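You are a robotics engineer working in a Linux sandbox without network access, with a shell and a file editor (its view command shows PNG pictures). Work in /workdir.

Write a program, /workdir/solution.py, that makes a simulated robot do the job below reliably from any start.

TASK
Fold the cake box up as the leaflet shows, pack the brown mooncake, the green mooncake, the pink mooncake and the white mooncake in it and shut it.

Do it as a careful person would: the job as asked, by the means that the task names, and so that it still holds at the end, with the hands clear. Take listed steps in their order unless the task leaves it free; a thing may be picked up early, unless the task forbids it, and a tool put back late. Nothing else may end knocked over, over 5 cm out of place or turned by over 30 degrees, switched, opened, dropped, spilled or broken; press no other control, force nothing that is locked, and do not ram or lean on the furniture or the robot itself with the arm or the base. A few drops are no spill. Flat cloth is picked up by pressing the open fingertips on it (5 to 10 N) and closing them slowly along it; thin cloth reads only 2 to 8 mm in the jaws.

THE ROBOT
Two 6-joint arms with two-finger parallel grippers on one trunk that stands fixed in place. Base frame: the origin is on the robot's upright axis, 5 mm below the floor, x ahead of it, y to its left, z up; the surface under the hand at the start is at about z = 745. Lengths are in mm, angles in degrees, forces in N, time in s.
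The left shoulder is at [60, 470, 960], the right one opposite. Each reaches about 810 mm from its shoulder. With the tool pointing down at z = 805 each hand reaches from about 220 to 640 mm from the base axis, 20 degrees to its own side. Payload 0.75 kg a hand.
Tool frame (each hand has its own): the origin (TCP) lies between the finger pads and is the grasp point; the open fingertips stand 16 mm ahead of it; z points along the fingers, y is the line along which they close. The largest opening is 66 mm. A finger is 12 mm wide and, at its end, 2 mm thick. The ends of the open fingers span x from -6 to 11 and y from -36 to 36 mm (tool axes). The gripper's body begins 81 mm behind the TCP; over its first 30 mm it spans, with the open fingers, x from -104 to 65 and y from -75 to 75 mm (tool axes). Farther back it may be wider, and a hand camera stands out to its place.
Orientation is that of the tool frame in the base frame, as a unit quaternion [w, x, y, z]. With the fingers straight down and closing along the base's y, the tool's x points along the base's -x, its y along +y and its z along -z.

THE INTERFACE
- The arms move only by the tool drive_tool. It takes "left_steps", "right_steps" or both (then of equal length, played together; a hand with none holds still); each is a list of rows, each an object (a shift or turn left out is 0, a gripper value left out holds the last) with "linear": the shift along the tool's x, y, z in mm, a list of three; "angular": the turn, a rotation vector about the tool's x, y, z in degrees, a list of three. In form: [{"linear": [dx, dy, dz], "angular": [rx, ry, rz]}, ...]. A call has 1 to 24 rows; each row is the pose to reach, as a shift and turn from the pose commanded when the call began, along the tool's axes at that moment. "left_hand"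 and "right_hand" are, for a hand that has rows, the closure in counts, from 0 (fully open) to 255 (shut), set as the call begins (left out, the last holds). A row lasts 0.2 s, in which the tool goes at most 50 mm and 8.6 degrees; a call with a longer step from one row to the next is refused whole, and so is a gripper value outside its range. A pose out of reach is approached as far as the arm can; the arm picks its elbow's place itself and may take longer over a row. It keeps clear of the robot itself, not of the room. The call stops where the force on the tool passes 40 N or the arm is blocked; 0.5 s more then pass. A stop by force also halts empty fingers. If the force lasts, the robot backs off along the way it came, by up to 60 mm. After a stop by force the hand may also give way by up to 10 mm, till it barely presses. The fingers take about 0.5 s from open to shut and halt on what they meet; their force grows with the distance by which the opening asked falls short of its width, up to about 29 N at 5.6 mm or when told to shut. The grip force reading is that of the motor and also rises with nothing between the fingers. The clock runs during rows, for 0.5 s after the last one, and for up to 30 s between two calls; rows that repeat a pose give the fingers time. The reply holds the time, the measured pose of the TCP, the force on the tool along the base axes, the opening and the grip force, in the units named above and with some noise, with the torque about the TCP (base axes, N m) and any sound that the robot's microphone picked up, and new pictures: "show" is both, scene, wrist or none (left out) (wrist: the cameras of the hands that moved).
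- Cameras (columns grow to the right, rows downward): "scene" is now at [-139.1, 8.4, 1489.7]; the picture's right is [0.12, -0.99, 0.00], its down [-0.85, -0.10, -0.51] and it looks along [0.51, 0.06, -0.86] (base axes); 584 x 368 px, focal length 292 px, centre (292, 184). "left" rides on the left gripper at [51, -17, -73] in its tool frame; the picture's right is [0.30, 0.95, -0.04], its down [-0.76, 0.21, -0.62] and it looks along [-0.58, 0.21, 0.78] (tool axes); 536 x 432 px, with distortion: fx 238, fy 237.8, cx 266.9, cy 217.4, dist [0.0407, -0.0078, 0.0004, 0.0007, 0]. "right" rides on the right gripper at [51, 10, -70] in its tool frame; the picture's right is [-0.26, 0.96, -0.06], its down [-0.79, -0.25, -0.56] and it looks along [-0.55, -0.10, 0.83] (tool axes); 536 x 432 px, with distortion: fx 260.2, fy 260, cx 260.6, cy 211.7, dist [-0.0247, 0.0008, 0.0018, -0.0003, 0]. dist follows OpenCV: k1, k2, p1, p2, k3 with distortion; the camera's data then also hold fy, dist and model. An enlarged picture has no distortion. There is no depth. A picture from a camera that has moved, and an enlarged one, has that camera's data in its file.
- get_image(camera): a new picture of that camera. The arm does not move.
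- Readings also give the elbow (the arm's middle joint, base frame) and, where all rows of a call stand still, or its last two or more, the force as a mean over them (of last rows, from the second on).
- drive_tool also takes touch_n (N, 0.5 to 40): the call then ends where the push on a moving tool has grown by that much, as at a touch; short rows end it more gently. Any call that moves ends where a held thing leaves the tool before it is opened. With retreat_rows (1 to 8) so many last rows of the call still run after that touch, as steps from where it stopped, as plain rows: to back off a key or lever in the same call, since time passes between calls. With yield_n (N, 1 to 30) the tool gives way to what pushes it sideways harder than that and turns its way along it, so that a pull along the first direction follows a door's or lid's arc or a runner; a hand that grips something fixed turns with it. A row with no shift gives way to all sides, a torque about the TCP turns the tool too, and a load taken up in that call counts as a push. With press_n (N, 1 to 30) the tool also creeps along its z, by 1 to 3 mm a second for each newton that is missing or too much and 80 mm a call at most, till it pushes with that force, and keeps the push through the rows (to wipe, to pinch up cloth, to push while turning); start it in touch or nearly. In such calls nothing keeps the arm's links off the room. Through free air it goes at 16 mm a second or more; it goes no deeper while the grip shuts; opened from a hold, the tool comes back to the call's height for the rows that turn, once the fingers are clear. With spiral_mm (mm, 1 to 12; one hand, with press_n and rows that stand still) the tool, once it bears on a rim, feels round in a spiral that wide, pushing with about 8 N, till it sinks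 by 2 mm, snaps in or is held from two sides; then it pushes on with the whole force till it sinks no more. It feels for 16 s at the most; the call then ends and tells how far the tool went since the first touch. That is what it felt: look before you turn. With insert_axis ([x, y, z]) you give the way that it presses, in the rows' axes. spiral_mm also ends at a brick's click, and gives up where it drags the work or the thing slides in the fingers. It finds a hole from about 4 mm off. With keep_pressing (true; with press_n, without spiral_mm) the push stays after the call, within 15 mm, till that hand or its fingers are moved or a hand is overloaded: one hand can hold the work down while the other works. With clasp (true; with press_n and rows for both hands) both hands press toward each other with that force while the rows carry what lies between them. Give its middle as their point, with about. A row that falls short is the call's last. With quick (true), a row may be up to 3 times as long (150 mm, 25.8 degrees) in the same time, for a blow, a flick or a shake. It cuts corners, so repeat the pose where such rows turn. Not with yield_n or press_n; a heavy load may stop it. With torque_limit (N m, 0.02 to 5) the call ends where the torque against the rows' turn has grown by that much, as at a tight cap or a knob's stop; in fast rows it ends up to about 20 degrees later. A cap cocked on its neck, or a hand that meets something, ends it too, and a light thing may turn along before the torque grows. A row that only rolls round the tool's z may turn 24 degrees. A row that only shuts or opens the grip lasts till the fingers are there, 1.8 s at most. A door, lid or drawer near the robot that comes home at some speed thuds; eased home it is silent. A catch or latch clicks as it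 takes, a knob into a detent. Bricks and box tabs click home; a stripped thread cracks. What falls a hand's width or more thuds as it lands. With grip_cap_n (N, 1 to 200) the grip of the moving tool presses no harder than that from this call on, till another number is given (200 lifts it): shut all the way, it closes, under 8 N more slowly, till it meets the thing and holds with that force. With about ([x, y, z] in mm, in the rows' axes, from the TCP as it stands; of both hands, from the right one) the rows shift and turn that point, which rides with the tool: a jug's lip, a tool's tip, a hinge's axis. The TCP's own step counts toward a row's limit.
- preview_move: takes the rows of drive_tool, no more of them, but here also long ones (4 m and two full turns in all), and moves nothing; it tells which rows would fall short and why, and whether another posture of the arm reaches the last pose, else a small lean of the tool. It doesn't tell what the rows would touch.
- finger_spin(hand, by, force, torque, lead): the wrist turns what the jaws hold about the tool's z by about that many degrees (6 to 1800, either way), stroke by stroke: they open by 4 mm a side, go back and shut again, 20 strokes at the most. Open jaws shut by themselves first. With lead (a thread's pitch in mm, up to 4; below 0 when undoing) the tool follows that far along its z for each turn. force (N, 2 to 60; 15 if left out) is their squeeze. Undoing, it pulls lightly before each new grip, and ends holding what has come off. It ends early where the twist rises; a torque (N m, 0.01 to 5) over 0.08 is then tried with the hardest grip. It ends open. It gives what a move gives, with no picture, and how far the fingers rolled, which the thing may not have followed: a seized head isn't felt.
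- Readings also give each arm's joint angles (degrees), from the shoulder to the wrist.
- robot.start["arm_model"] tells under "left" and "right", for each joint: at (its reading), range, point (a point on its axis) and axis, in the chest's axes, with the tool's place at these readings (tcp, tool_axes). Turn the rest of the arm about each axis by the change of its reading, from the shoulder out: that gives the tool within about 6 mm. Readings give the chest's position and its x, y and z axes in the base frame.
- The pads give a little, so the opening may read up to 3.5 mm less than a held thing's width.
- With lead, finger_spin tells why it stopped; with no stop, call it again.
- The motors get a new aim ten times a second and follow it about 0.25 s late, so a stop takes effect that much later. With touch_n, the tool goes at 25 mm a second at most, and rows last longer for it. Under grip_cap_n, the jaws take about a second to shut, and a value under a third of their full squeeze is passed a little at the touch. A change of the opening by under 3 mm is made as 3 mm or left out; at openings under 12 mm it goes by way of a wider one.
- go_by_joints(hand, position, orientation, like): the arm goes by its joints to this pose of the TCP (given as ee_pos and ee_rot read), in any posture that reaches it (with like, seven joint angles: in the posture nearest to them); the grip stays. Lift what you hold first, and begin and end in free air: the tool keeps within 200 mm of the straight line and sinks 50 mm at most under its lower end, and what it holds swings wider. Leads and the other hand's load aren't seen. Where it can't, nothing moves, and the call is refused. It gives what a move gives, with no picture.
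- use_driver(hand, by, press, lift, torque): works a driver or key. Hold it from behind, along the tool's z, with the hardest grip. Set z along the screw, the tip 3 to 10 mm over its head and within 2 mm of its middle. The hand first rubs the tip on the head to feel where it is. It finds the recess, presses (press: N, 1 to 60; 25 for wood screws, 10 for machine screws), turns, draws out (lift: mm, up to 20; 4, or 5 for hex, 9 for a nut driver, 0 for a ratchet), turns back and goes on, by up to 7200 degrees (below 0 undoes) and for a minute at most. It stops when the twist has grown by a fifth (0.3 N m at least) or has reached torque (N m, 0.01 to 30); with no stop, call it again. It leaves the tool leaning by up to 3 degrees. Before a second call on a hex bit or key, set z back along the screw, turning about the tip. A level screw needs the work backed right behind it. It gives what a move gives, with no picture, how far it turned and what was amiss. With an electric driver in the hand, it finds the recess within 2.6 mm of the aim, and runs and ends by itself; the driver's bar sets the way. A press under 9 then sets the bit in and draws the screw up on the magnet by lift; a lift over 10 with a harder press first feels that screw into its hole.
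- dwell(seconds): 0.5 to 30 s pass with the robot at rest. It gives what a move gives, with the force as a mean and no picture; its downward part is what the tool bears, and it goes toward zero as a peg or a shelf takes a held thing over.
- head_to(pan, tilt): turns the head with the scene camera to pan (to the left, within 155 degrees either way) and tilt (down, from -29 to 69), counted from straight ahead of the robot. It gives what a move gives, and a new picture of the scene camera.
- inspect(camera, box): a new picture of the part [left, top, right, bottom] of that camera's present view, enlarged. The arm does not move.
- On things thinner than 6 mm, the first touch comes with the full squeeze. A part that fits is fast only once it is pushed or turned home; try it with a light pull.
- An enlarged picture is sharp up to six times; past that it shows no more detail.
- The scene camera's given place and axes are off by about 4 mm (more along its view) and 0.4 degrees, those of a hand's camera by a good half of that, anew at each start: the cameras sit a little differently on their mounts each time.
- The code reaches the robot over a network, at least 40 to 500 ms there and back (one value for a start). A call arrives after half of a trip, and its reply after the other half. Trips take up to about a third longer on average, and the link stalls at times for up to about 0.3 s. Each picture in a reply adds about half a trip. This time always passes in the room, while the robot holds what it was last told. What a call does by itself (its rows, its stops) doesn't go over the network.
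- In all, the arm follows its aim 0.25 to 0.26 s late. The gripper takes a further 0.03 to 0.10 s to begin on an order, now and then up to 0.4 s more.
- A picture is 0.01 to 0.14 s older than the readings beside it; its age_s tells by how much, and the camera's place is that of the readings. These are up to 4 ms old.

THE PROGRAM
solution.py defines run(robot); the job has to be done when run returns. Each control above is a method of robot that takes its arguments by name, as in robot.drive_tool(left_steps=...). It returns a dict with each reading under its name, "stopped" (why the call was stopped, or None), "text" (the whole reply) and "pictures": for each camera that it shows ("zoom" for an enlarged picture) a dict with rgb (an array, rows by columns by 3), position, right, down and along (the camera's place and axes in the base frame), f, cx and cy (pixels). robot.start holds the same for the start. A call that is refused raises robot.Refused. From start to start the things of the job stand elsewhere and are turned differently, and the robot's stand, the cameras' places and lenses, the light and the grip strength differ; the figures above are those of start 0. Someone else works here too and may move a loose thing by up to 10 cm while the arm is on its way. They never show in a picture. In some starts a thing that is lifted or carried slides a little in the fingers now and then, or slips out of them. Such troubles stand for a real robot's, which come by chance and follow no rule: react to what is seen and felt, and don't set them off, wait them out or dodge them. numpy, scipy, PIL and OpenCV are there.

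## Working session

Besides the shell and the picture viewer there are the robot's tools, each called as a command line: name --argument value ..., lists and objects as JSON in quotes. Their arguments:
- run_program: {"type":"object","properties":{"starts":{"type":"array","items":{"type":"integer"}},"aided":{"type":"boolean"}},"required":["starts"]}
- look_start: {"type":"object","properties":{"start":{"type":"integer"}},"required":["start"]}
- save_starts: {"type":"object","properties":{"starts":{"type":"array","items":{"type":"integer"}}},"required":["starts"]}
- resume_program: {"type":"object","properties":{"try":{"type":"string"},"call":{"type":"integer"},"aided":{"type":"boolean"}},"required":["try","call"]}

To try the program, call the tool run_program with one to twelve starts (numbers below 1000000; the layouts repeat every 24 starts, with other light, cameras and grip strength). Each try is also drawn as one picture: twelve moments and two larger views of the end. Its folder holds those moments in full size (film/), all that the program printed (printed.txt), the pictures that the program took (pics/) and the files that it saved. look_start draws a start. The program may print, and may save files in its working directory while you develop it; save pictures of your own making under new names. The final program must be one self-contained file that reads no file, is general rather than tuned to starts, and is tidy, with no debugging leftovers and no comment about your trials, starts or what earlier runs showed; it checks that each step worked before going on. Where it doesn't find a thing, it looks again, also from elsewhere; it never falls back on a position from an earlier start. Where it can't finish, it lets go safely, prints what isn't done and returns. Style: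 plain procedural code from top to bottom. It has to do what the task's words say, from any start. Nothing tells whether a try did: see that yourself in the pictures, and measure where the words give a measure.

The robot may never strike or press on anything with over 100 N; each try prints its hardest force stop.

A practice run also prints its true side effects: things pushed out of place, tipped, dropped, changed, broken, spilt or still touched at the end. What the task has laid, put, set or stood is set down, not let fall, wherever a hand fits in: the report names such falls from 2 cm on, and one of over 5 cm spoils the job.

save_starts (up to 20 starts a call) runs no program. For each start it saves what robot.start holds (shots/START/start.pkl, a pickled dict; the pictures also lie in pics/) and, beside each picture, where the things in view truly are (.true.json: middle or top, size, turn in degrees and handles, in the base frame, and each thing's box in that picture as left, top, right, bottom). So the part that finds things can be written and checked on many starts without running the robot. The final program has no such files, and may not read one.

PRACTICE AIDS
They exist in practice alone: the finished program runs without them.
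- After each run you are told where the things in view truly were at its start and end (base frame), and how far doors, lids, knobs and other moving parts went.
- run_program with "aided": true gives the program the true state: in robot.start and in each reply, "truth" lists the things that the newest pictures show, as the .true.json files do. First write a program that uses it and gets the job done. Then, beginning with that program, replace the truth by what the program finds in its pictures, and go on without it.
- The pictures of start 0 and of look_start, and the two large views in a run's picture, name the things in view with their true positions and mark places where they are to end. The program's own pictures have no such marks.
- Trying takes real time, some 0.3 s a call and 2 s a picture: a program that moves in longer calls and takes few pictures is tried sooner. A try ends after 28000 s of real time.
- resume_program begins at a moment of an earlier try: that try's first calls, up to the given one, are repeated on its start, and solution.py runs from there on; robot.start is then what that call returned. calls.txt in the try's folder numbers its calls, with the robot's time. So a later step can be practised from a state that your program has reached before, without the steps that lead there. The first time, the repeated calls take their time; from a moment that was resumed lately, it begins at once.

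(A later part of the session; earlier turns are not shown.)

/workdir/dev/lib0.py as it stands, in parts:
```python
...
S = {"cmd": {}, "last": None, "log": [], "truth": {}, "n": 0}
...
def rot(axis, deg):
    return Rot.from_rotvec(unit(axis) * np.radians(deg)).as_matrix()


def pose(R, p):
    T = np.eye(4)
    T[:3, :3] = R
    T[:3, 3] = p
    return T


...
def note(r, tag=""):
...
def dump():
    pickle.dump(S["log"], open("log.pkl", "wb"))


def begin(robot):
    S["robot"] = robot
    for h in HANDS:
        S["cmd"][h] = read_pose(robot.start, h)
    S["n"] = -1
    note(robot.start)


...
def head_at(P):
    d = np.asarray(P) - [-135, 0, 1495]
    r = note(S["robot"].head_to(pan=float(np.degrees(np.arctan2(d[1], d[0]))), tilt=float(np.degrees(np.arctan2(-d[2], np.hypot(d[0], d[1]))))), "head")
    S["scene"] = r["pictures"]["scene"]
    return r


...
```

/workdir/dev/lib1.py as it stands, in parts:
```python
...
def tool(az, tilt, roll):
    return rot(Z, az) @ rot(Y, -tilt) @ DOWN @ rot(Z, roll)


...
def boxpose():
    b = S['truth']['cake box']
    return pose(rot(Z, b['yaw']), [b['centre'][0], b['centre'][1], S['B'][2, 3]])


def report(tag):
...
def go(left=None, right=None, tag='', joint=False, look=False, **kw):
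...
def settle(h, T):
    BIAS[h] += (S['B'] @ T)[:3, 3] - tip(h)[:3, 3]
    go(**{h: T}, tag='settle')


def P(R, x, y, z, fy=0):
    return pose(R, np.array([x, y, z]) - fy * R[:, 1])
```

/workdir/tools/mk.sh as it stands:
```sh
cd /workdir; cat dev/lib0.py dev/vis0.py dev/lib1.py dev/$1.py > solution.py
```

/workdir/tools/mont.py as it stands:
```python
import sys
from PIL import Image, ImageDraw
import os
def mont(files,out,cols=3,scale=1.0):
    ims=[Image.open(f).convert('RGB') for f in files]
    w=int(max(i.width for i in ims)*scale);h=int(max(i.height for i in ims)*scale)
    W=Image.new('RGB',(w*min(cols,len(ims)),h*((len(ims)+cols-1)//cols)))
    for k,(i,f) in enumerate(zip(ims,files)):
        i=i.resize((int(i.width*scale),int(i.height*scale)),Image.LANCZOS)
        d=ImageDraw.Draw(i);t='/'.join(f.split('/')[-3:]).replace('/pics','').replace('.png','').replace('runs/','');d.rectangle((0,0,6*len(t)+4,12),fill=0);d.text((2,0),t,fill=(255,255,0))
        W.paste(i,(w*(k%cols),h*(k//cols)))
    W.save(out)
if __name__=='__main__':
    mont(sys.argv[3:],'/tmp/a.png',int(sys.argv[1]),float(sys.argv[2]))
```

View /tmp/a.png

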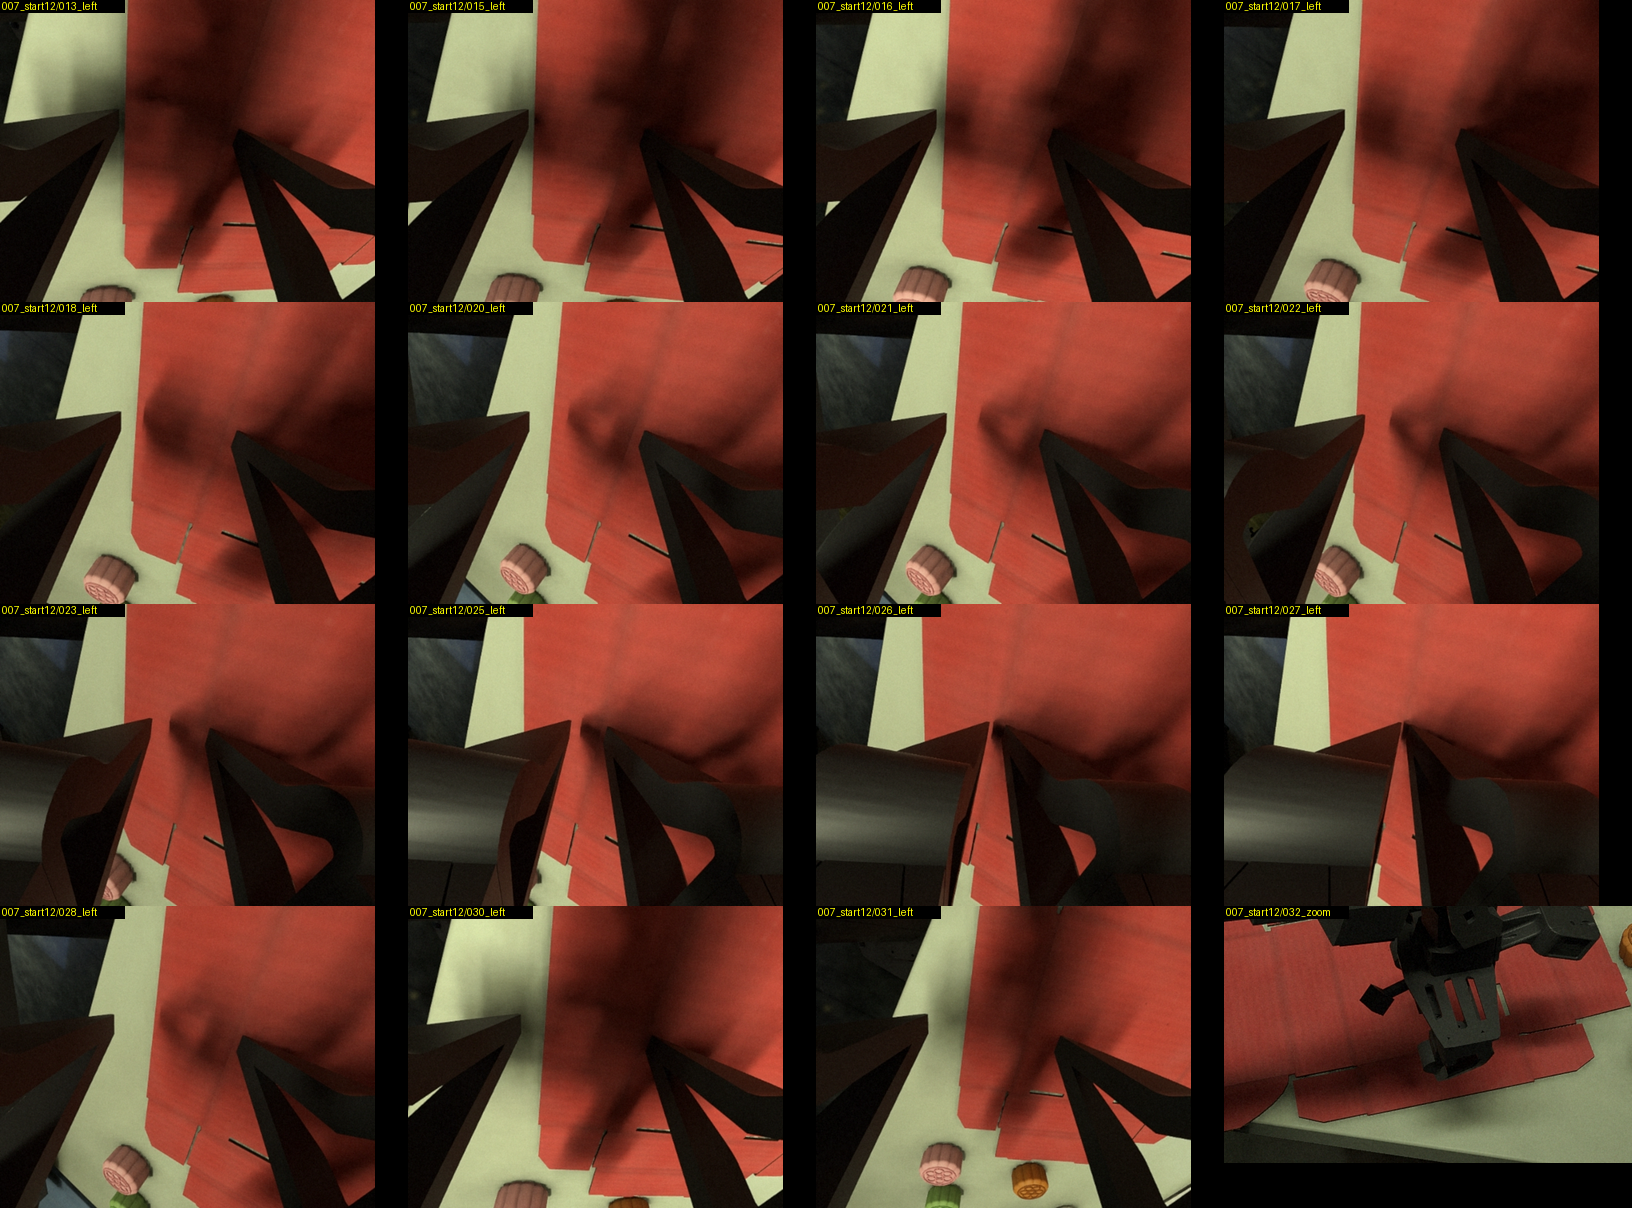

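```bash
cd /workdir; cat > dev/e4.py <<'E'

def run(robot):
    begin(robot)
    S['B']=pose(rot(Z,14.15),[416.3,22.2,752.2])
    head_at([400,0,800])
    R0=tool(-90,0,0)
    def Q(th,z,g,x=-75): return P(rot(Y,th)@R0,x,0,z,g/2)
    go(left=Q(-2.6,100,66),joint=True,tag='up')
    go(left=Q(-2.6,20,66),tag='low')
    settle('left',Q(-2.6,20,66))
    S['eye']=[-80,0,20];S['wide']=180
    for z in (10,4,0,-2):
        go(left=Q(-2.6,z,66),tag=f'press{z}',hold=2,mm=3)
    for g in (62,58,54):
        go(lgap=g,tag=f'close{g}',hold=2,show='wrist')
    for th in (2,6,10,15,20,30):
        go(left=Q(th,-3,56,-80),tag=f'roll{th}',deg=2,show='wrist')
    for g in (48,40,30,20,10,5):
        go(left=Q(30,-3,g,-78),lgap=g,tag=f'close{g}',hold=2,show='wrist')
    go(left=Q(30,-3,66,-81),lgap=66,tag=f'open',hold=2,show='wrist')
    go(left=Q(0,-3,66,-81),tag=f'unroll',hold=2,show='wrist')
    go(left=Q(0,80,66,-81),tag=f'up',hold=2,show='wrist',look=True)
    note(robot.dwell(seconds=10));report('wait')
    dump()
E
sh tools/mk.sh e4
```

```text
(no output)
```

run_program --starts '[12]' --aided true

```text
start 12: the program ran to its end; ended at 51 s after 28 calls; force stops 0; side effects: none; picture: runs/008_start12/film.png
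truly, at the start (base frame, mm): cake box middle [416.0, 22.0, 751.0], turned 14.0 degrees; brown mooncake middle [438.0, -201.0, 764.0], turned 20.0 degrees; cake box inside top [416.0, 24.0, 752.0], turned 14.0 degrees; green mooncake middle [343.0, -290.0, 764.0], turned -156.0 degrees; pink mooncake middle [315.0, -201.0, 764.0], turned 108.0 degrees; white mooncake middle [564.0, -297.0, 764.0], turned 137.0 degrees; cake box left side middle [308.0, -5.0, 751.0], turned to 0.0 degrees (shut 90.0, open 0.0); cake box left back ear middle [283.0, 94.0, 751.0], turned to 0.0 degrees (shut 90.0, open 0.0); cake box back wall middle [391.0, 121.0, 751.0], turned to -0.0 degrees (shut 90.0, open 0.0); cake box left front ear middle [333.0, -105.0, 751.0], turned to -0.0 degrees (shut 90.0, open 0.0); cake box front wall middle [441.0, -77.0, 751.0], turned to -0.0 degrees (shut 90.0, open 0.0); cake box wall top middle [449.0, -105.0, 751.0], turned to -0.0 degrees (shut 90.0, open 0.0); cake box right side middle [525.0, 50.0, 751.0], turned to -0.0 degrees (shut 90.0, open 0.0); cake box inner wall middle [455.0, -132.0, 751.0], turned to -0.0 degrees (shut 90.0, open 0.0); cake box left lid wing middle [268.0, 194.0, 751.0], turned to 0.0 degrees (shut 90.0, open 0.0); cake box right back ear middle [500.0, 148.0, 751.0], turned to 0.0 degrees (shut 90.0, open 0.0)
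truly, at the end (base frame, mm): cake box middle [422.0, 20.0, 751.0], turned 14.0 degrees; brown mooncake middle [438.0, -201.0, 764.0], turned 20.0 degrees; cake box inside top [422.0, 22.0, 753.0], turned 14.0 degrees; green mooncake middle [343.0, -290.0, 764.0], turned -156.0 degrees; pink mooncake middle [315.0, -201.0, 764.0], turned 108.0 degrees; white mooncake middle [564.0, -297.0, 764.0], turned 137.0 degrees; cake box left side middle [314.0, -8.0, 751.0], turned to 0.0 degrees (shut 90.0, open 0.0); cake box left back ear middle [289.0, 91.0, 751.0], turned to 0.0 degrees (shut 90.0, open 0.0); cake box left front ear middle [339.0, -107.0, 751.0], turned to 0.0 degrees (shut 90.0, open 0.0); cake box back wall middle [397.0, 119.0, 751.0], turned to 0.0 degrees (shut 90.0, open 0.0); cake box front wall middle [447.0, -79.0, 751.0], turned to 0.0 degrees (shut 90.0, open 0.0); cake box wall top middle [455.0, -107.0, 751.0], turned to 0.0 degrees (shut 90.0, open 0.0); cake box left lid wing middle [274.0, 191.0, 751.0], turned to 0.0 degrees (shut 90.0, open 0.0); cake box inner wall middle [462.0, -135.0, 751.0], turned to 0.0 degrees (shut 90.0, open 0.0); cake box lid middle [373.0, 213.0, 751.0], turned to -0.0 degrees (shut 90.0, open 0.0); cake box right side middle [531.0, 47.0, 751.0], turned to 0.0 degrees (shut 90.0, open 0.0)
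truly, parts that move: cake box left side turns from 90 (shut) to 0 (open) degrees: 0 at the start, 0 to 0 on the way, 0 at the end; cake box left back ear turns from 90 (shut) to 0 (open) degrees: 0 at the start, 0 to 0 on the way, 0 at the end; cake box back wall turns from 90 (shut) to 0 (open) degrees: -0 at the start, -0 to -0 on the way, 0 at the end; cake box left front ear turns from 90 (shut) to 0 (open) degrees: -0 at the start, -0 to -0 on the way, 0 at the end; cake box front wall turns from 90 (shut) to 0 (open) degrees: -0 at the start, -0 to -0 on the way, 0 at the end; cake box wall top turns from 90 (shut) to 0 (open) degrees: -0 at the start, -0 to -0 on the way, 0 at the end; cake box right side turns from 90 (shut) to 0 (open) degrees: -0 at the start, -0 to -0 on the way, 0 at the end; cake box inner wall turns from 90 (shut) to 0 (open) degrees: -0 at the start, -0 to -0 on the way, 0 at the end
4.0 t0 | l [-104.3   -2.1  104.1] g66/0 F[ 2.  -4.2  3.4]
  3 low         | box [-0.3 -0.1 -1.2] 14.0 t0 | l [-103.3   -2.6   26.8] g66/0 F[ 1.2 -0.3  2.8]
  4 settle      | box [-0.3 -0.1 -1.2] 14.0 t0 | l [-107.7   -0.4   17.8] g66/0 F[ 0.6 -2.2  3.2]
  5 press10     | box [-0.3 -0.1 -1.2] 14.0 t0 | l [-108.1    0.5    7.2] g66/0 F[1.2 1.5 3.4]
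  6 press4      | box [-0.3 -0.1 -1.2] 14.0 t0 | l [-108.1    0.4    0.7] g66/0 F[-0.   2.7  3.1]
  7 press0      | box [-0.3 -0.1 -1.2] 14.0 t0 | l [-108.2    0.3   -0.9] g66/0 F[0.5 3.5 6.2]
  8 press-2     | box [-0.3 -0.1 -1.2] 14.0 t0 | l [-108.1    0.3   -1. ] g66/0 F[-1.   6.3  8.7]
  9 close62     | box [-0.3 -0.1 -1.2] 14.0 t0 | l [-109.8   -0.1   -1.1] g62/0 F[-1.7 11.   9.2]
 10 close58     | box [-0.3 -0.1 -1.2] 14.0 t0 | l [-111.7   -0.4   -1.1] g58/0 F[ 1.  -2.2 10.5]
 11 close54     | box [-0.3 -0.1 -1.2] 14.0 t0 | l [-113.2   -0.6   -1.2] g55/2 F[-1.   4.6 10.5]
 12 roll2       | box [-0.3 -0.1 -1.2] 14.0 t0 | l [-112.4   -0.6    0.8] g54/0 F[-3.8  8.6 13.1]
 13 roll6       | box [-0.3 -0.1 -1.2] 14.0 t0 | l [-112.4   -0.5    2.9] g54/0 F[-4.  12.9  8.9]
 14 roll10      | box [-0.3 -0.1 -1.2] 14.0 t0 | l [-112.    -0.7    4.7] g54/0 F[-4.4 15.1 10.1]
 15 roll15      | box [-0.3 -0.1 -1.2] 14.0 t0 | l [-111.3   -0.8    7.2] g54/0 F[-5.1 13.9  9.6]
 16 roll20      | box [-0.6 -1.1 -1.2] 14.0 t0 | l [-110.5   -1.3    9.4] g53/0 F[-4.5 11.9 12. ]
 17 roll30      | box [-0.6 -1.1 -1.2] 14.0 t0 | l [-108.2   -1.9   14.2] g53/0 F[-6.3 13.9  8.6]
 18 close48     | box [-1.8 -1.8 -1.2] 14.0 t0 | l [-107.4   -1.7   12.4] g46/0 F[-7.6 17.4 10.8]
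 19 close40     | box [-2.  -2.8 -1.2] 14.0 t0 | l [-105.    -2.4   11. ] g39/0 F[-8.5 17.1  9.4]
 20 close30     | box [-2.  -2.8 -1.2] 14.0 t0 | l [-102.5   -2.8    7.9] g29/0 F[-8.5 17.3  9.3]
 21 close20     | box [-2.  -2.8 -1.2] 14.0 t0 | l [-98.6  -3.5   5.3] g18/0 F[-10.   18.5  10.2]
 22 close10     | box [-3.3 -3.5 -1.2] 14.0 t0 | l [-95.6  -3.4   2.9] g9/0 F[-9.4 16.6 10. ]
 23 close5      | box [-3.3 -3.5 -1.2] 14.0 t0 | l [-92.4  -4.    1.6] g3/0 F[-7.3 11.4  9.8]
 24 open        | box [ 5.5 -5.7 -1.2] 14.0 t0 | l [-110.9   -6.2   16.8] g65/0 F[  6.6 -15.8   7. ]
 25 unroll      | box [ 5.5 -5.7 -1.2] 14.0 t0 | l [-115.4   -4.4   -0.3] g66/0 F[  2.8 -11.    7. ]
 27 up          | box [ 5.  -3.5 -1.2] 14.0 t0 | l [-118.5    6.7   60. ] g66/0 F[ 0.8 -2.9 -5.1]
 28 wait        | box [ 5.  -3.5 -1.2] 14.0 t0 | l [-118.4    6.6   60.1] g66/0 F[ 0.2 -3.2 -5. ]
```

```bash
cd /workdir; d=$(ls -d runs/* | tail -1); python3 tools/mont.py 5 .6 $(ls $d/pics/*left.png | tail -n +2|tail -19) $d/pics/*zoom.png
```

```text
(no output)
```

View /tmp/a.png

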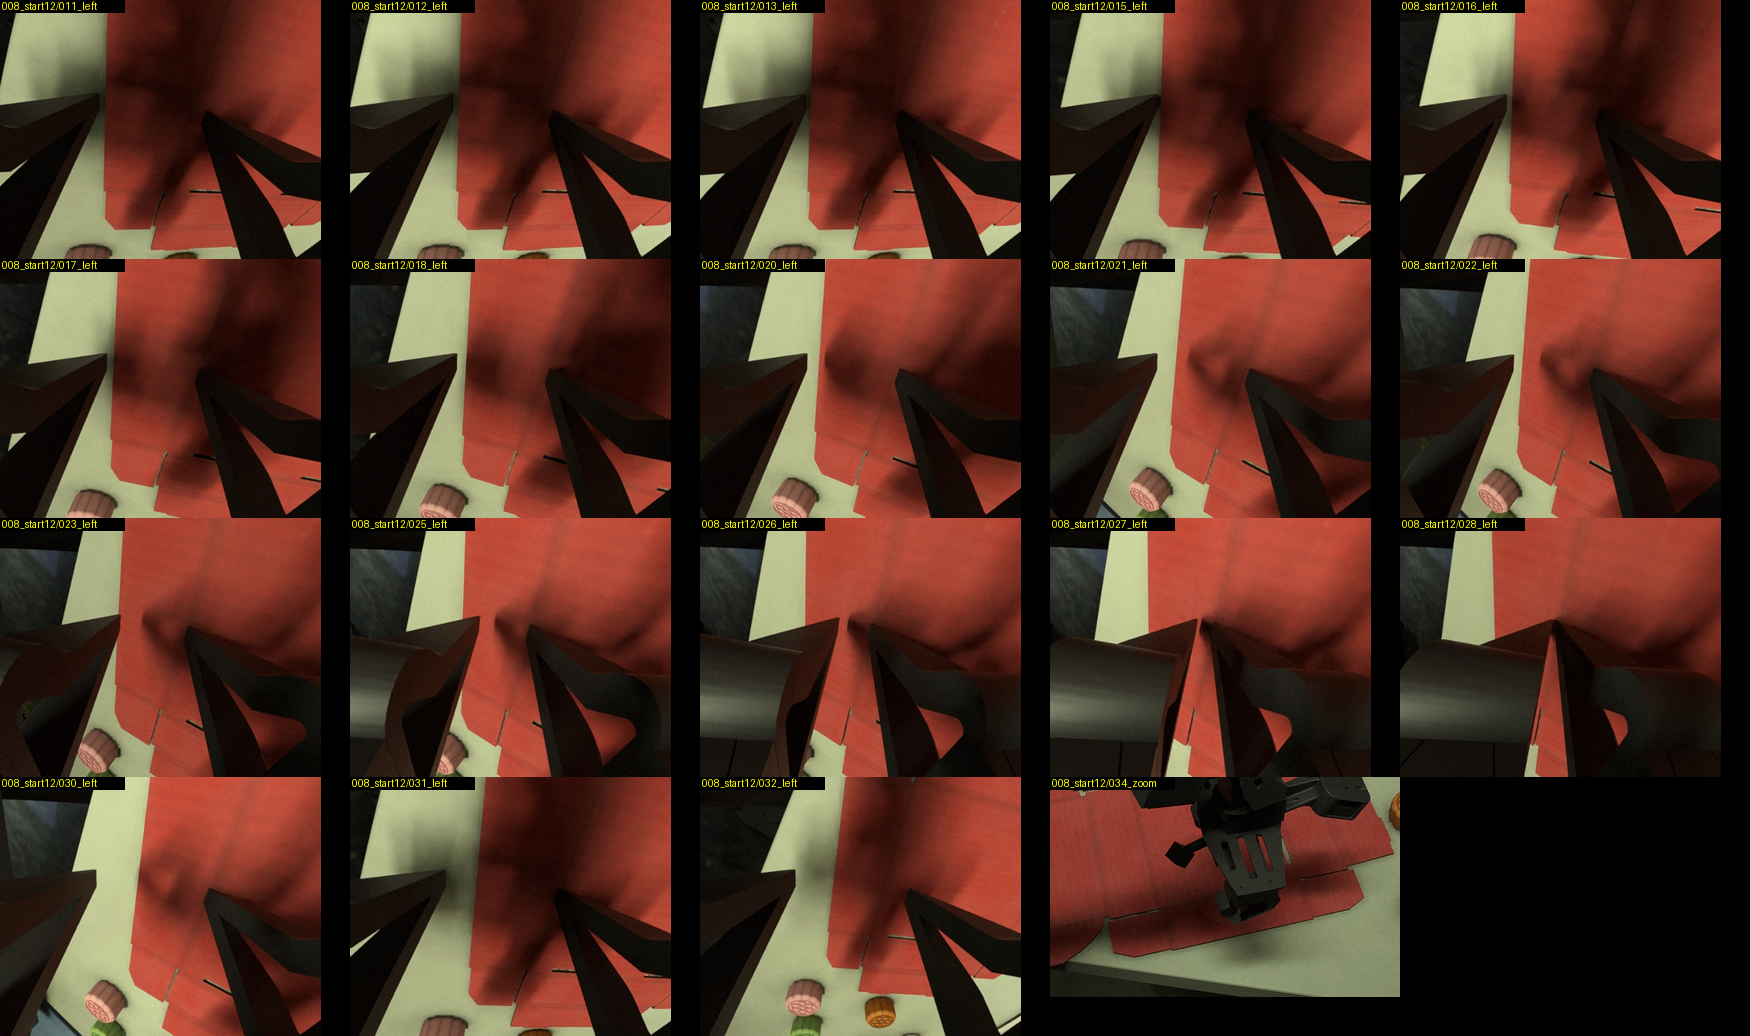

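```bash
cd /workdir; sed -i 's/-2\.6/-1.0/g; s/for g in (62,58,54)/for g in (62,57)/; s/Q(th,-3,56,-80)/Q(th,-3,58,-77)/' dev/e4.py; sh tools/mk.sh e4
```

```text
(no output)
```

run_program --starts '[12]' --aided true

```text
start 12: the program ran to its end; ended at 50 s after 27 calls; force stops 0; side effects: none; picture: runs/009_start12/film.png
truly, at the start (base frame, mm): cake box middle [416.0, 22.0, 751.0], turned 14.0 degrees; brown mooncake middle [438.0, -201.0, 764.0], turned 20.0 degrees; cake box inside top [416.0, 24.0, 752.0], turned 14.0 degrees; green mooncake middle [343.0, -290.0, 764.0], turned -156.0 degrees; pink mooncake middle [315.0, -201.0, 764.0], turned 108.0 degrees; white mooncake middle [564.0, -297.0, 764.0], turned 137.0 degrees; cake box left side middle [308.0, -5.0, 751.0], turned to 0.0 degrees (shut 90.0, open 0.0); cake box left back ear middle [283.0, 94.0, 751.0], turned to 0.0 degrees (shut 90.0, open 0.0); cake box back wall middle [391.0, 121.0, 751.0], turned to -0.0 degrees (shut 90.0, open 0.0); cake box left front ear middle [333.0, -105.0, 751.0], turned to -0.0 degrees (shut 90.0, open 0.0); cake box front wall middle [441.0, -77.0, 751.0], turned to -0.0 degrees (shut 90.0, open 0.0); cake box wall top middle [449.0, -105.0, 751.0], turned to -0.0 degrees (shut 90.0, open 0.0); cake box right side middle [525.0, 50.0, 751.0], turned to -0.0 degrees (shut 90.0, open 0.0); cake box inner wall middle [455.0, -132.0, 751.0], turned to -0.0 degrees (shut 90.0, open 0.0); cake box left lid wing middle [268.0, 194.0, 751.0], turned to 0.0 degrees (shut 90.0, open 0.0); cake box right back ear middle [500.0, 148.0, 751.0], turned to 0.0 degrees (shut 90.0, open 0.0)
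truly, at the end (base frame, mm): cake box middle [417.0, 17.0, 751.0], turned 13.0 degrees; brown mooncake middle [438.0, -201.0, 764.0], turned 20.0 degrees; cake box inside top [416.0, 18.0, 752.0], turned 13.0 degrees; green mooncake middle [343.0, -290.0, 764.0], turned -156.0 degrees; pink mooncake middle [315.0, -201.0, 764.0], turned 108.0 degrees; white mooncake middle [564.0, -297.0, 764.0], turned 137.0 degrees; cake box left side middle [308.0, -9.0, 751.0], turned to 0.1 degrees (shut 90.0, open 0.0); cake box left back ear middle [285.0, 90.0, 751.0], turned to 0.1 degrees (shut 90.0, open 0.0); cake box left front ear middle [331.0, -109.0, 751.0], turned to 0.0 degrees (shut 90.0, open 0.0); cake box back wall middle [394.0, 116.0, 751.0], turned to 0.0 degrees (shut 90.0, open 0.0); cake box front wall middle [440.0, -83.0, 751.0], turned to 0.0 degrees (shut 90.0, open 0.0); cake box wall top middle [447.0, -111.0, 751.0], turned to 0.0 degrees (shut 90.0, open 0.0); cake box left lid wing middle [272.0, 191.0, 751.0], turned to 0.0 degrees (shut 90.0, open 0.0); cake box inner wall middle [453.0, -139.0, 751.0], turned to 0.0 degrees (shut 90.0, open 0.0); cake box lid middle [372.0, 211.0, 751.0], turned to -0.0 degrees (shut 90.0, open 0.0); cake box right side middle [526.0, 42.0, 751.0], turned to 0.0 degrees (shut 90.0, open 0.0)
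truly, parts that move: cake box left side turns from 90 (shut) to 0 (open) degrees: 0 at the start, 0 to 8.2 on the way, 0.1 at the end; cake box left back ear turns from 90 (shut) to 0 (open) degrees: 0 at the start, 0 to 0.1 on the way, 0.1 at the end; cake box back wall turns from 90 (shut) to 0 (open) degrees: -0 at the start, -0 to -0 on the way, 0 at the end; cake box left front ear turns from 90 (shut) to 0 (open) degrees: -0 at the start, -0 to -0 on the way, 0 at the end; cake box front wall turns from 90 (shut) to 0 (open) degrees: -0 at the start, -0 to 0.1 on the way, 0 at the end; cake box wall top turns from 90 (shut) to 0 (open) degrees: -0 at the start, -0 to -0 on the way, 0 at the end; cake box right side turns from 90 (shut) to 0 (open) degrees: -0 at the start, -0 to -0 on the way, 0 at the end; cake box inner wall turns from 90 (shut) to 0 (open) degrees: -0 at the start, -0 to -0 on the way, 0 at the end
  2 up          | box [-0.3 -0.1 -1.2] 14.0 t0 | l [-104.3   -1.8  107.4] g66/0 F[ 1.6 -2.5  4. ]
  3 low         | box [-0.3 -0.1 -1.2] 14.0 t0 | l [-103.2   -1.9   28.5] g66/0 F[ 0.7 -2.5  3.3]
  4 settle      | box [-0.3 -0.1 -1.2] 14.0 t0 | l [-107.9   -0.2   17.7] g66/0 F[ 0.7 -2.2  3.2]
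  5 press10     | box [-0.3 -0.1 -1.2] 14.0 t0 | l [-107.8    0.     7.7] g66/0 F[0.4 0.9 3.6]
  6 press4      | box [-0.3 -0.1 -1.2] 14.0 t0 | l [-108.3    0.4    0.7] g66/0 F[1.2 3.5 2.7]
  7 press0      | box [-0.3 -0.1 -1.2] 14.0 t0 | l [-108.2    0.3   -0.7] g66/0 F[-0.7  6.1  7.4]
  8 press-2     | box [ 0.6 -0.4 -1.2] 14.0 t0 | l [-108.1    0.1   -0.7] g66/0 F[-1.9 10.7 10.2]
  9 close62     | box [-0.3 -0.1 -1.2] 14.0 t0 | l [-106.9   -0.1   -0.7] g62/1 F[-1.6 13.6  9.8]
 10 close57     | box [-0.3 -0.1 -1.2] 14.0 t0 | l [-107.4   -0.3   -0.6] g60/6 F[-1.   8.9 10.7]
 11 roll2      LS4 | box [-0.6 -1.1 -1.2] 14.0 t0 | l [-107.2   -0.7    0.8] g60/6 F[-3.1 15.1 10.2]
 12 roll6      LS8 | box [-0.6 -1.1 -1.2] 14.0 t0 | l [-107.1   -0.8    3.1] g60/6 F[-3.6 13.7 10.7]
 13 roll10      | box [-0.6 -1.1 -1.2] 14.0 t0 | l [-106.1   -1.     5. ] g57/0 F[-2.9 11.1  8.8]
 14 roll15      | box [-0.6 -1.1 -1.2] 14.0 t0 | l [-105.2   -1.2    7.7] g57/0 F[-0.7  5.7  8.6]
 15 roll20      | box [-0.8 -2.1 -1.2] 14.0 t0 | l [-104.6   -1.5   10.3] g57/0 F[-4.2 13.7 10. ]
 16 roll30      | box [-0.8 -2.1 -1.2] 14.0 t0 | l [-102.2   -1.6   14.7] g56/0 F[-5.3 16.1 10.8]
 17 close48     | box [-3.  -2.5 -1.2] 14.0 t0 | l [-101.4   -1.7   12.7] g47/0 F[-5.5 16.2 12.4]
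 18 close40     | box [-5.2 -3.  -1.2] 14.0 t0 | l [-100.1   -2.3   10.6] g39/0 F[-6.9 17.8  9.5]
 19 close30     | box [-6.4 -3.7 -1.2] 14.0 t0 | l [-98.3  -2.9   8.4] g29/0 F[-7.8 17.5 10.2]
 20 close20     | box [-6.4 -3.7 -1.2] 14.0 t0 | l [-96.4  -3.9   5.8] g18/0 F[-8.6 17.  11.1]
 21 close10     | box [-7.6 -4.5 -1.2] 14.0 t0 | l [-94.   -4.1   3.2] g9/0 F[-9.  18.6 10.7]
 22 close5      | box [-7.9 -5.4 -1.2] 13.0 t0 | l [-91.4  -4.8   1.7] g3/0 F[-9.9 15.1  9.9]
 23 open        | box [-0.6 -9.3 -1.2] 14.0 t0 | l [-110.8   -8.2   17.4] g65/0 F[  5.6 -16.5   7.1]
 24 unroll      | box [-0.6 -9.3 -1.2] 14.0 t0 | l [-115.6   -8.4   -0.1] g66/0 F[  2.6 -15.1   6.1]
 26 up          | box [-0.6 -5.2 -1.2] 13.0 t0 | l [-119.     6.6   59.8] g66/0 F[ 1.   0.  -5.3]
 27 wait        | box [-0.6 -5.2 -1.2] 13.0 t0 | l [-119.     6.5   59.9] g66/0 F[ 0.5  1.3 -5.4]
```

```bash
cd /workdir; d=$(ls -d runs/* | tail -1); python3 tools/mont.py 5 .6 $(ls $d/pics/*left.png | tail -n +2|tail -19) $d/pics/*zoom.png
```

```text
(no output)
```

View /tmp/a.png

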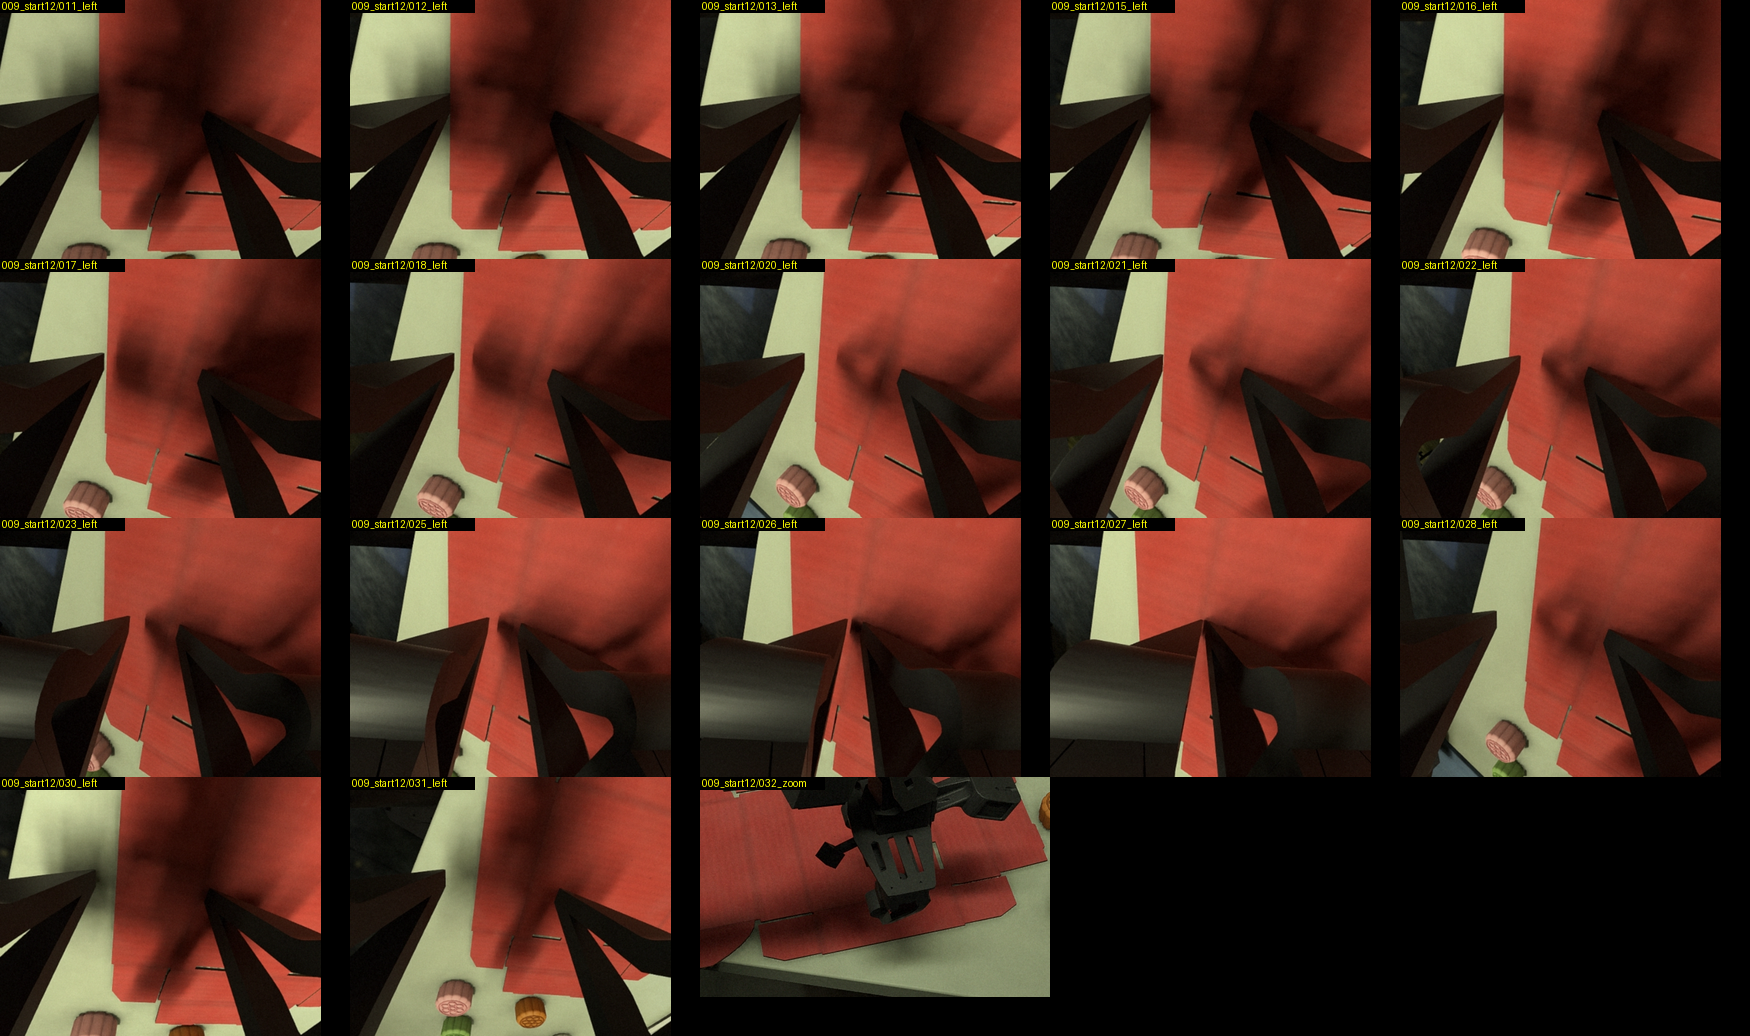

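```bash
cd /workdir; cat > dev/e4.py <<'E'

def run(robot):
    begin(robot)
    S['B']=pose(rot(Z,14.15),[416.3,22.2,752.2])
    head_at([400,0,800])
    R0=tool(-90,0,0)
    def Q(th,z,g,x=-75): return P(rot(Y,th)@R0,x,0,z,g/2)
    go(left=Q(-5,100,66,-78),joint=True,tag='up')
    S['eye']=[-80,0,20];S['wide']=180
    for top,dg in ((25,5),(40,8),(40,4)):
        S['B']=boxpose()
        go(left=Q(-5,20,66,-78),lgap=66,tag='low')
        settle('left',Q(-5,20,66,-78))
        for z in (10,5):
            go(left=Q(-5,z,66,-78),tag=f'press{z}',hold=2,mm=3)
        go(left=Q(-5,5,66,-66),tag=f'slide',hold=2,mm=3)
        go(left=Q(-2.3,-3,66,-70),tag=f'press',hold=2,mm=3,show='wrist')
        go(lgap=59,tag=f'close',show='wrist')
        go(left=[Q(th,-3,62,-72) for th in np.arange(-2+dg,top,dg)],tag=f'roll',show='wrist')
        go(left=Q(top,-3,45,-72),lgap=45,tag=f'close',show='wrist')
        go(left=Q(top,-3,66,-72),lgap=66,tag=f'open',hold=2)
        go(left=Q(top,80,66,-72),tag=f'up',hold=2,look=True)
        go(left=Q(0,80,66,-78),tag=f'up')
    note(robot.dwell(seconds=10));report('wait')
    dump()
E
sh tools/mk.sh e4
```

```text
(no output)
```

run_program --starts '[12]' --aided true

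```text
start 12: the program ran to its end; ended at 74 s after 42 calls; force stops 0; side effects: none; picture: runs/010_start12/film.png
truly, at the start (base frame, mm): cake box middle [416.0, 22.0, 751.0], turned 14.0 degrees; brown mooncake middle [438.0, -201.0, 764.0], turned 20.0 degrees; cake box inside top [416.0, 24.0, 752.0], turned 14.0 degrees; green mooncake middle [343.0, -290.0, 764.0], turned -156.0 degrees; pink mooncake middle [315.0, -201.0, 764.0], turned 108.0 degrees; white mooncake middle [564.0, -297.0, 764.0], turned 137.0 degrees; cake box left side middle [308.0, -5.0, 751.0], turned to 0.0 degrees (shut 90.0, open 0.0); cake box left back ear middle [283.0, 94.0, 751.0], turned to 0.0 degrees (shut 90.0, open 0.0); cake box back wall middle [391.0, 121.0, 751.0], turned to -0.0 degrees (shut 90.0, open 0.0); cake box left front ear middle [333.0, -105.0, 751.0], turned to -0.0 degrees (shut 90.0, open 0.0); cake box front wall middle [441.0, -77.0, 751.0], turned to -0.0 degrees (shut 90.0, open 0.0); cake box wall top middle [449.0, -105.0, 751.0], turned to -0.0 degrees (shut 90.0, open 0.0); cake box right side middle [525.0, 50.0, 751.0], turned to -0.0 degrees (shut 90.0, open 0.0); cake box inner wall middle [455.0, -132.0, 751.0], turned to -0.0 degrees (shut 90.0, open 0.0); cake box left lid wing middle [268.0, 194.0, 751.0], turned to 0.0 degrees (shut 90.0, open 0.0); cake box right back ear middle [500.0, 148.0, 751.0], turned to 0.0 degrees (shut 90.0, open 0.0)
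truly, at the end (base frame, mm): cake box middle [429.0, 20.0, 751.0], turned 14.0 degrees; brown mooncake middle [438.0, -201.0, 764.0], turned 20.0 degrees; green mooncake middle [343.0, -290.0, 764.0], turned -156.0 degrees; pink mooncake middle [315.0, -201.0, 764.0], turned 108.0 degrees; white mooncake middle [564.0, -297.0, 764.0], turned 137.0 degrees; cake box left side middle [320.0, -8.0, 751.0], turned to 0.1 degrees (shut 90.0, open 0.0); cake box left back ear middle [295.0, 91.0, 751.0], turned to 0.1 degrees (shut 90.0, open 0.0); cake box left front ear middle [346.0, -107.0, 751.0], turned to 0.1 degrees (shut 90.0, open 0.0); cake box back wall middle [404.0, 119.0, 751.0], turned to -0.0 degrees (shut 90.0, open 0.0); cake box front wall middle [454.0, -79.0, 751.0], turned to 0.1 degrees (shut 90.0, open 0.0); cake box wall top middle [461.0, -107.0, 751.0], turned to 0.0 degrees (shut 90.0, open 0.0); cake box left lid wing middle [281.0, 191.0, 751.0], turned to 0.0 degrees (shut 90.0, open 0.0); cake box inner wall middle [468.0, -135.0, 751.0], turned to 0.0 degrees (shut 90.0, open 0.0); cake box lid middle [380.0, 213.0, 751.0], turned to 0.0 degrees (shut 90.0, open 0.0); cake box right side middle [538.0, 48.0, 751.0], turned to 0.0 degrees (shut 90.0, open 0.0); cake box right back ear middle [512.0, 146.0, 751.0], turned to 0.0 degrees (shut 90.0, open 0.0)
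truly, parts that move: cake box left side turns from 90 (shut) to 0 (open) degrees: 0 at the start, 0 to 0.1 on the way, 0.1 at the end; cake box left back ear turns from 90 (shut) to 0 (open) degrees: 0 at the start, 0 to 0.1 on the way, 0.1 at the end; cake box back wall turns from 90 (shut) to 0 (open) degrees: -0 at the start, -0 to -0 on the way, -0 at the end; cake box left front ear turns from 90 (shut) to 0 (open) degrees: -0 at the start, -0 to 0.1 on the way, 0.1 at the end; cake box front wall turns from 90 (shut) to 0 (open) degrees: -0 at the start, -0 to 0.1 on the way, 0.1 at the end; cake box wall top turns from 90 (shut) to 0 (open) degrees: -0 at the start, -0 to -0 on the way, 0 at the end; cake box right side turns from 90 (shut) to 0 (open) degrees: -0 at the start, -0 to -0 on the way, 0 at the end; cake box inner wall turns from 90 (shut) to 0 (open) degrees: -0 at the start, -0 to -0 on the way, 0 at the end
 l [-111.7    2.     3.9] g66/0 F[-1.8  8.5  3.9]
 19 press5      | box [ 0.   0.  -1.2] 14.0 t0 | l [-111.8    2.6    0.1] g66/0 F[-1.6  7.8  5.1]
 20 slide       | box [ 0.   0.  -1.2] 14.0 t0 | l [-111.8    1.9    0.1] g66/0 F[-4.9 13.2  7.4]
 21 press       | box [ 0.   0.  -1.2] 14.0 t0 | l [-111.4    1.9   -1.4] g66/0 F[-5.  16.4 12.4]
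 22 close       | box [-0.5 -1.9 -1.2] 14.0 t0 | l [-108.6    0.    -1.3] g59/0 F[-3.6 11.1 11.6]
 23 roll        | box [ 0.2 -3.2 -1.2] 14.0 t0 | l [-101.1   -2.2   19.2] g58/0 F[-8.7 16.8 10.1]
  LIMIT left [ 47.2  74.   26.9  34.8  99.2 -29.4] 600.1664997670615
 24 close       | box [ 0.  -4.1 -1.2] 14.0 t0 | l [-100.3   -1.2   15.4] g44/0 F[-9.5 18.5  8. ]
 25 open        | box [ 2.7 -5.8 -1.2] 14.0 t0 | l [-104.9   -3.4   21.9] g64/0 F[  7.4 -15.8   5.8]
 27 up          | box [ 2.2 -3.6 -1.2] 14.0 t0 | l [-105.9    5.3   84.7] g66/0 F[ 5.  -7.3 -5. ]
 28 up          | box [ 2.2 -3.6 -1.2] 14.0 t0 | l [-118.     4.6   66.9] g66/0 F[  3.4 -16.1  -3.2]
 29 low         | box [ 0.  -0.  -1.2] 14.0 t0 | l [-114.5    0.2   18.5] g66/0 F[ 0.4 -2.3  3.3]
 30 settle      | box [ 0.  -0.  -1.2] 14.0 t0 | l [-114.     0.8   15.1] g66/0 F[-1.   5.5  3.1]
 31 press10     | box [ 0.  -0.  -1.2] 14.0 t0 | l [-113.7   -0.4    7.9] g66/0 F[-0.8 -1.6  2.8]
 32 press5      | box [ 0.  -0.  -1.2] 14.0 t0 | l [-113.7   -0.8    2.7] g66/0 F[-0.7 -0.1  3.3]
 33 slide       | box [ 0.  -0.  -1.2] 14.0 t0 | l [-112.9   -0.6    0.9] g66/0 F[-4.9 13.5  5.6]
 34 press       | box [ 0.  -0.  -1.2] 14.0 t0 | l [-113.1   -0.3   -0.5] g66/0 F[-4.4 14.4  8.1]
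 35 close       | box [ 0.  -0.  -1.2] 14.0 t0 | l [-114.4   -0.8   -0.9] g60/2 F[-2.1  0.4  7.6]
 36 roll        | box [ 2.9 -0.7 -1.2] 14.0 t0 | l [-105.4   -2.2   18.8] g58/0 F[-9.5 16.9  7.8]
  LIMIT left [ 47.1  77.8  19.2  35.2 102.4 -27.1] 604.4004953503304
 37 close       | box [ 2.9 -0.7 -1.2] 14.0 t0 | l [-102.4   -0.    14.6] g44/0 F[-11.7  18.8   6.5]
  LIMIT left [ 47.8  73.4  26.8  35.   99.4 -28.4] 600.2533407369392
 38 open        | box [ 6.8 -1.7 -1.2] 15.0 t0 | l [-106.6   -2.2   20.9] g65/0 F[  8.2 -18.2   3.7]
  LIMIT left [ 47.8  67.3  23.1  36.4 107.4 -22.6] 602.6197840520387
 40 up          | box [ 7.3  0.2 -1.2] 14.0 t0 | l [-108.1    7.    82.4] g66/0 F[ 0.6 -1.  -5.7]
 41 up          | box [ 7.3  0.2 -1.2] 14.0 t0 | l [-120.9    5.1   67.4] g66/0 F[  3.2 -16.8  -3.4]
 42 wait        | box [ 7.3  0.2 -1.2] 14.0 t0 | l [-119.5    5.5   67.5] g66/0 F[  3.8 -15.6  -2.8]
```

```bash
cd /workdir; d=$(ls -d runs/* | tail -1); head -12 $d/printed.txt
```

```text
  2 up          | box [-0.3 -0.1 -1.2] 14.0 t0 | l [-107.8   -0.9   97.9] g66/0 F[ 2.6 -7.4  1.3]
  3 low         | box [ 0.   0.  -1.2] 14.0 t0 | l [-106.7   -2.3   25.6] g66/0 F[ 1.3 -1.4  2.9]
  4 settle      | box [ 0.   0.  -1.2] 14.0 t0 | l [-109.9    0.1   15.3] g66/0 F[ 0.8 -3.3  2.7]
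  5 press10     | box [ 0.   0.  -1.2] 14.0 t0 | l [-110.2    0.4    6.2] g66/0 F[1.3 0.3 3.4]
  6 press5      | box [ 0.   0.  -1.2] 14.0 t0 | l [-110.4    0.3    1.6] g66/0 F[2.  0.  2.8]
  7 slide       | box [ 0.   0.  -1.2] 14.0 t0 | l [-110.4    0.3    0.4] g66/0 F[-5.  14.2  5.7]
  8 press       | box [ 0.   0.  -1.2] 14.0 t0 | l [-110.3    0.2   -1.3] g66/0 F[-3.8 13.7 10.8]
  9 close       | box [-1.   0.2 -1.2] 14.0 t0 | l [-109.2   -0.3   -1.3] g59/0 F[-2.9 13.5 10.3]
 10 roll        | box [-0.2 -1.  -1.2] 14.0 t0 | l [-106.1   -1.5   12.1] g58/0 F[-5.1 13.7  7.9]
 11 close       | box [-1.5 -1.7 -1.2] 14.0 t0 | l [-104.3   -1.4   10.2] g44/0 F[-7.4 16.2 11.1]
 12 open        | box [ 3.2 -3.9 -1.2] 14.0 t0 | l [-108.7   -4.    14.7] g64/0 F[  2.8 -11.9   8.5]
 14 up          | box [ 2.7 -1.7 -1.2] 14.0 t0 | l [-110.4    8.    73. ] g66/0 F[-0.6  0.4 -5.3]
```

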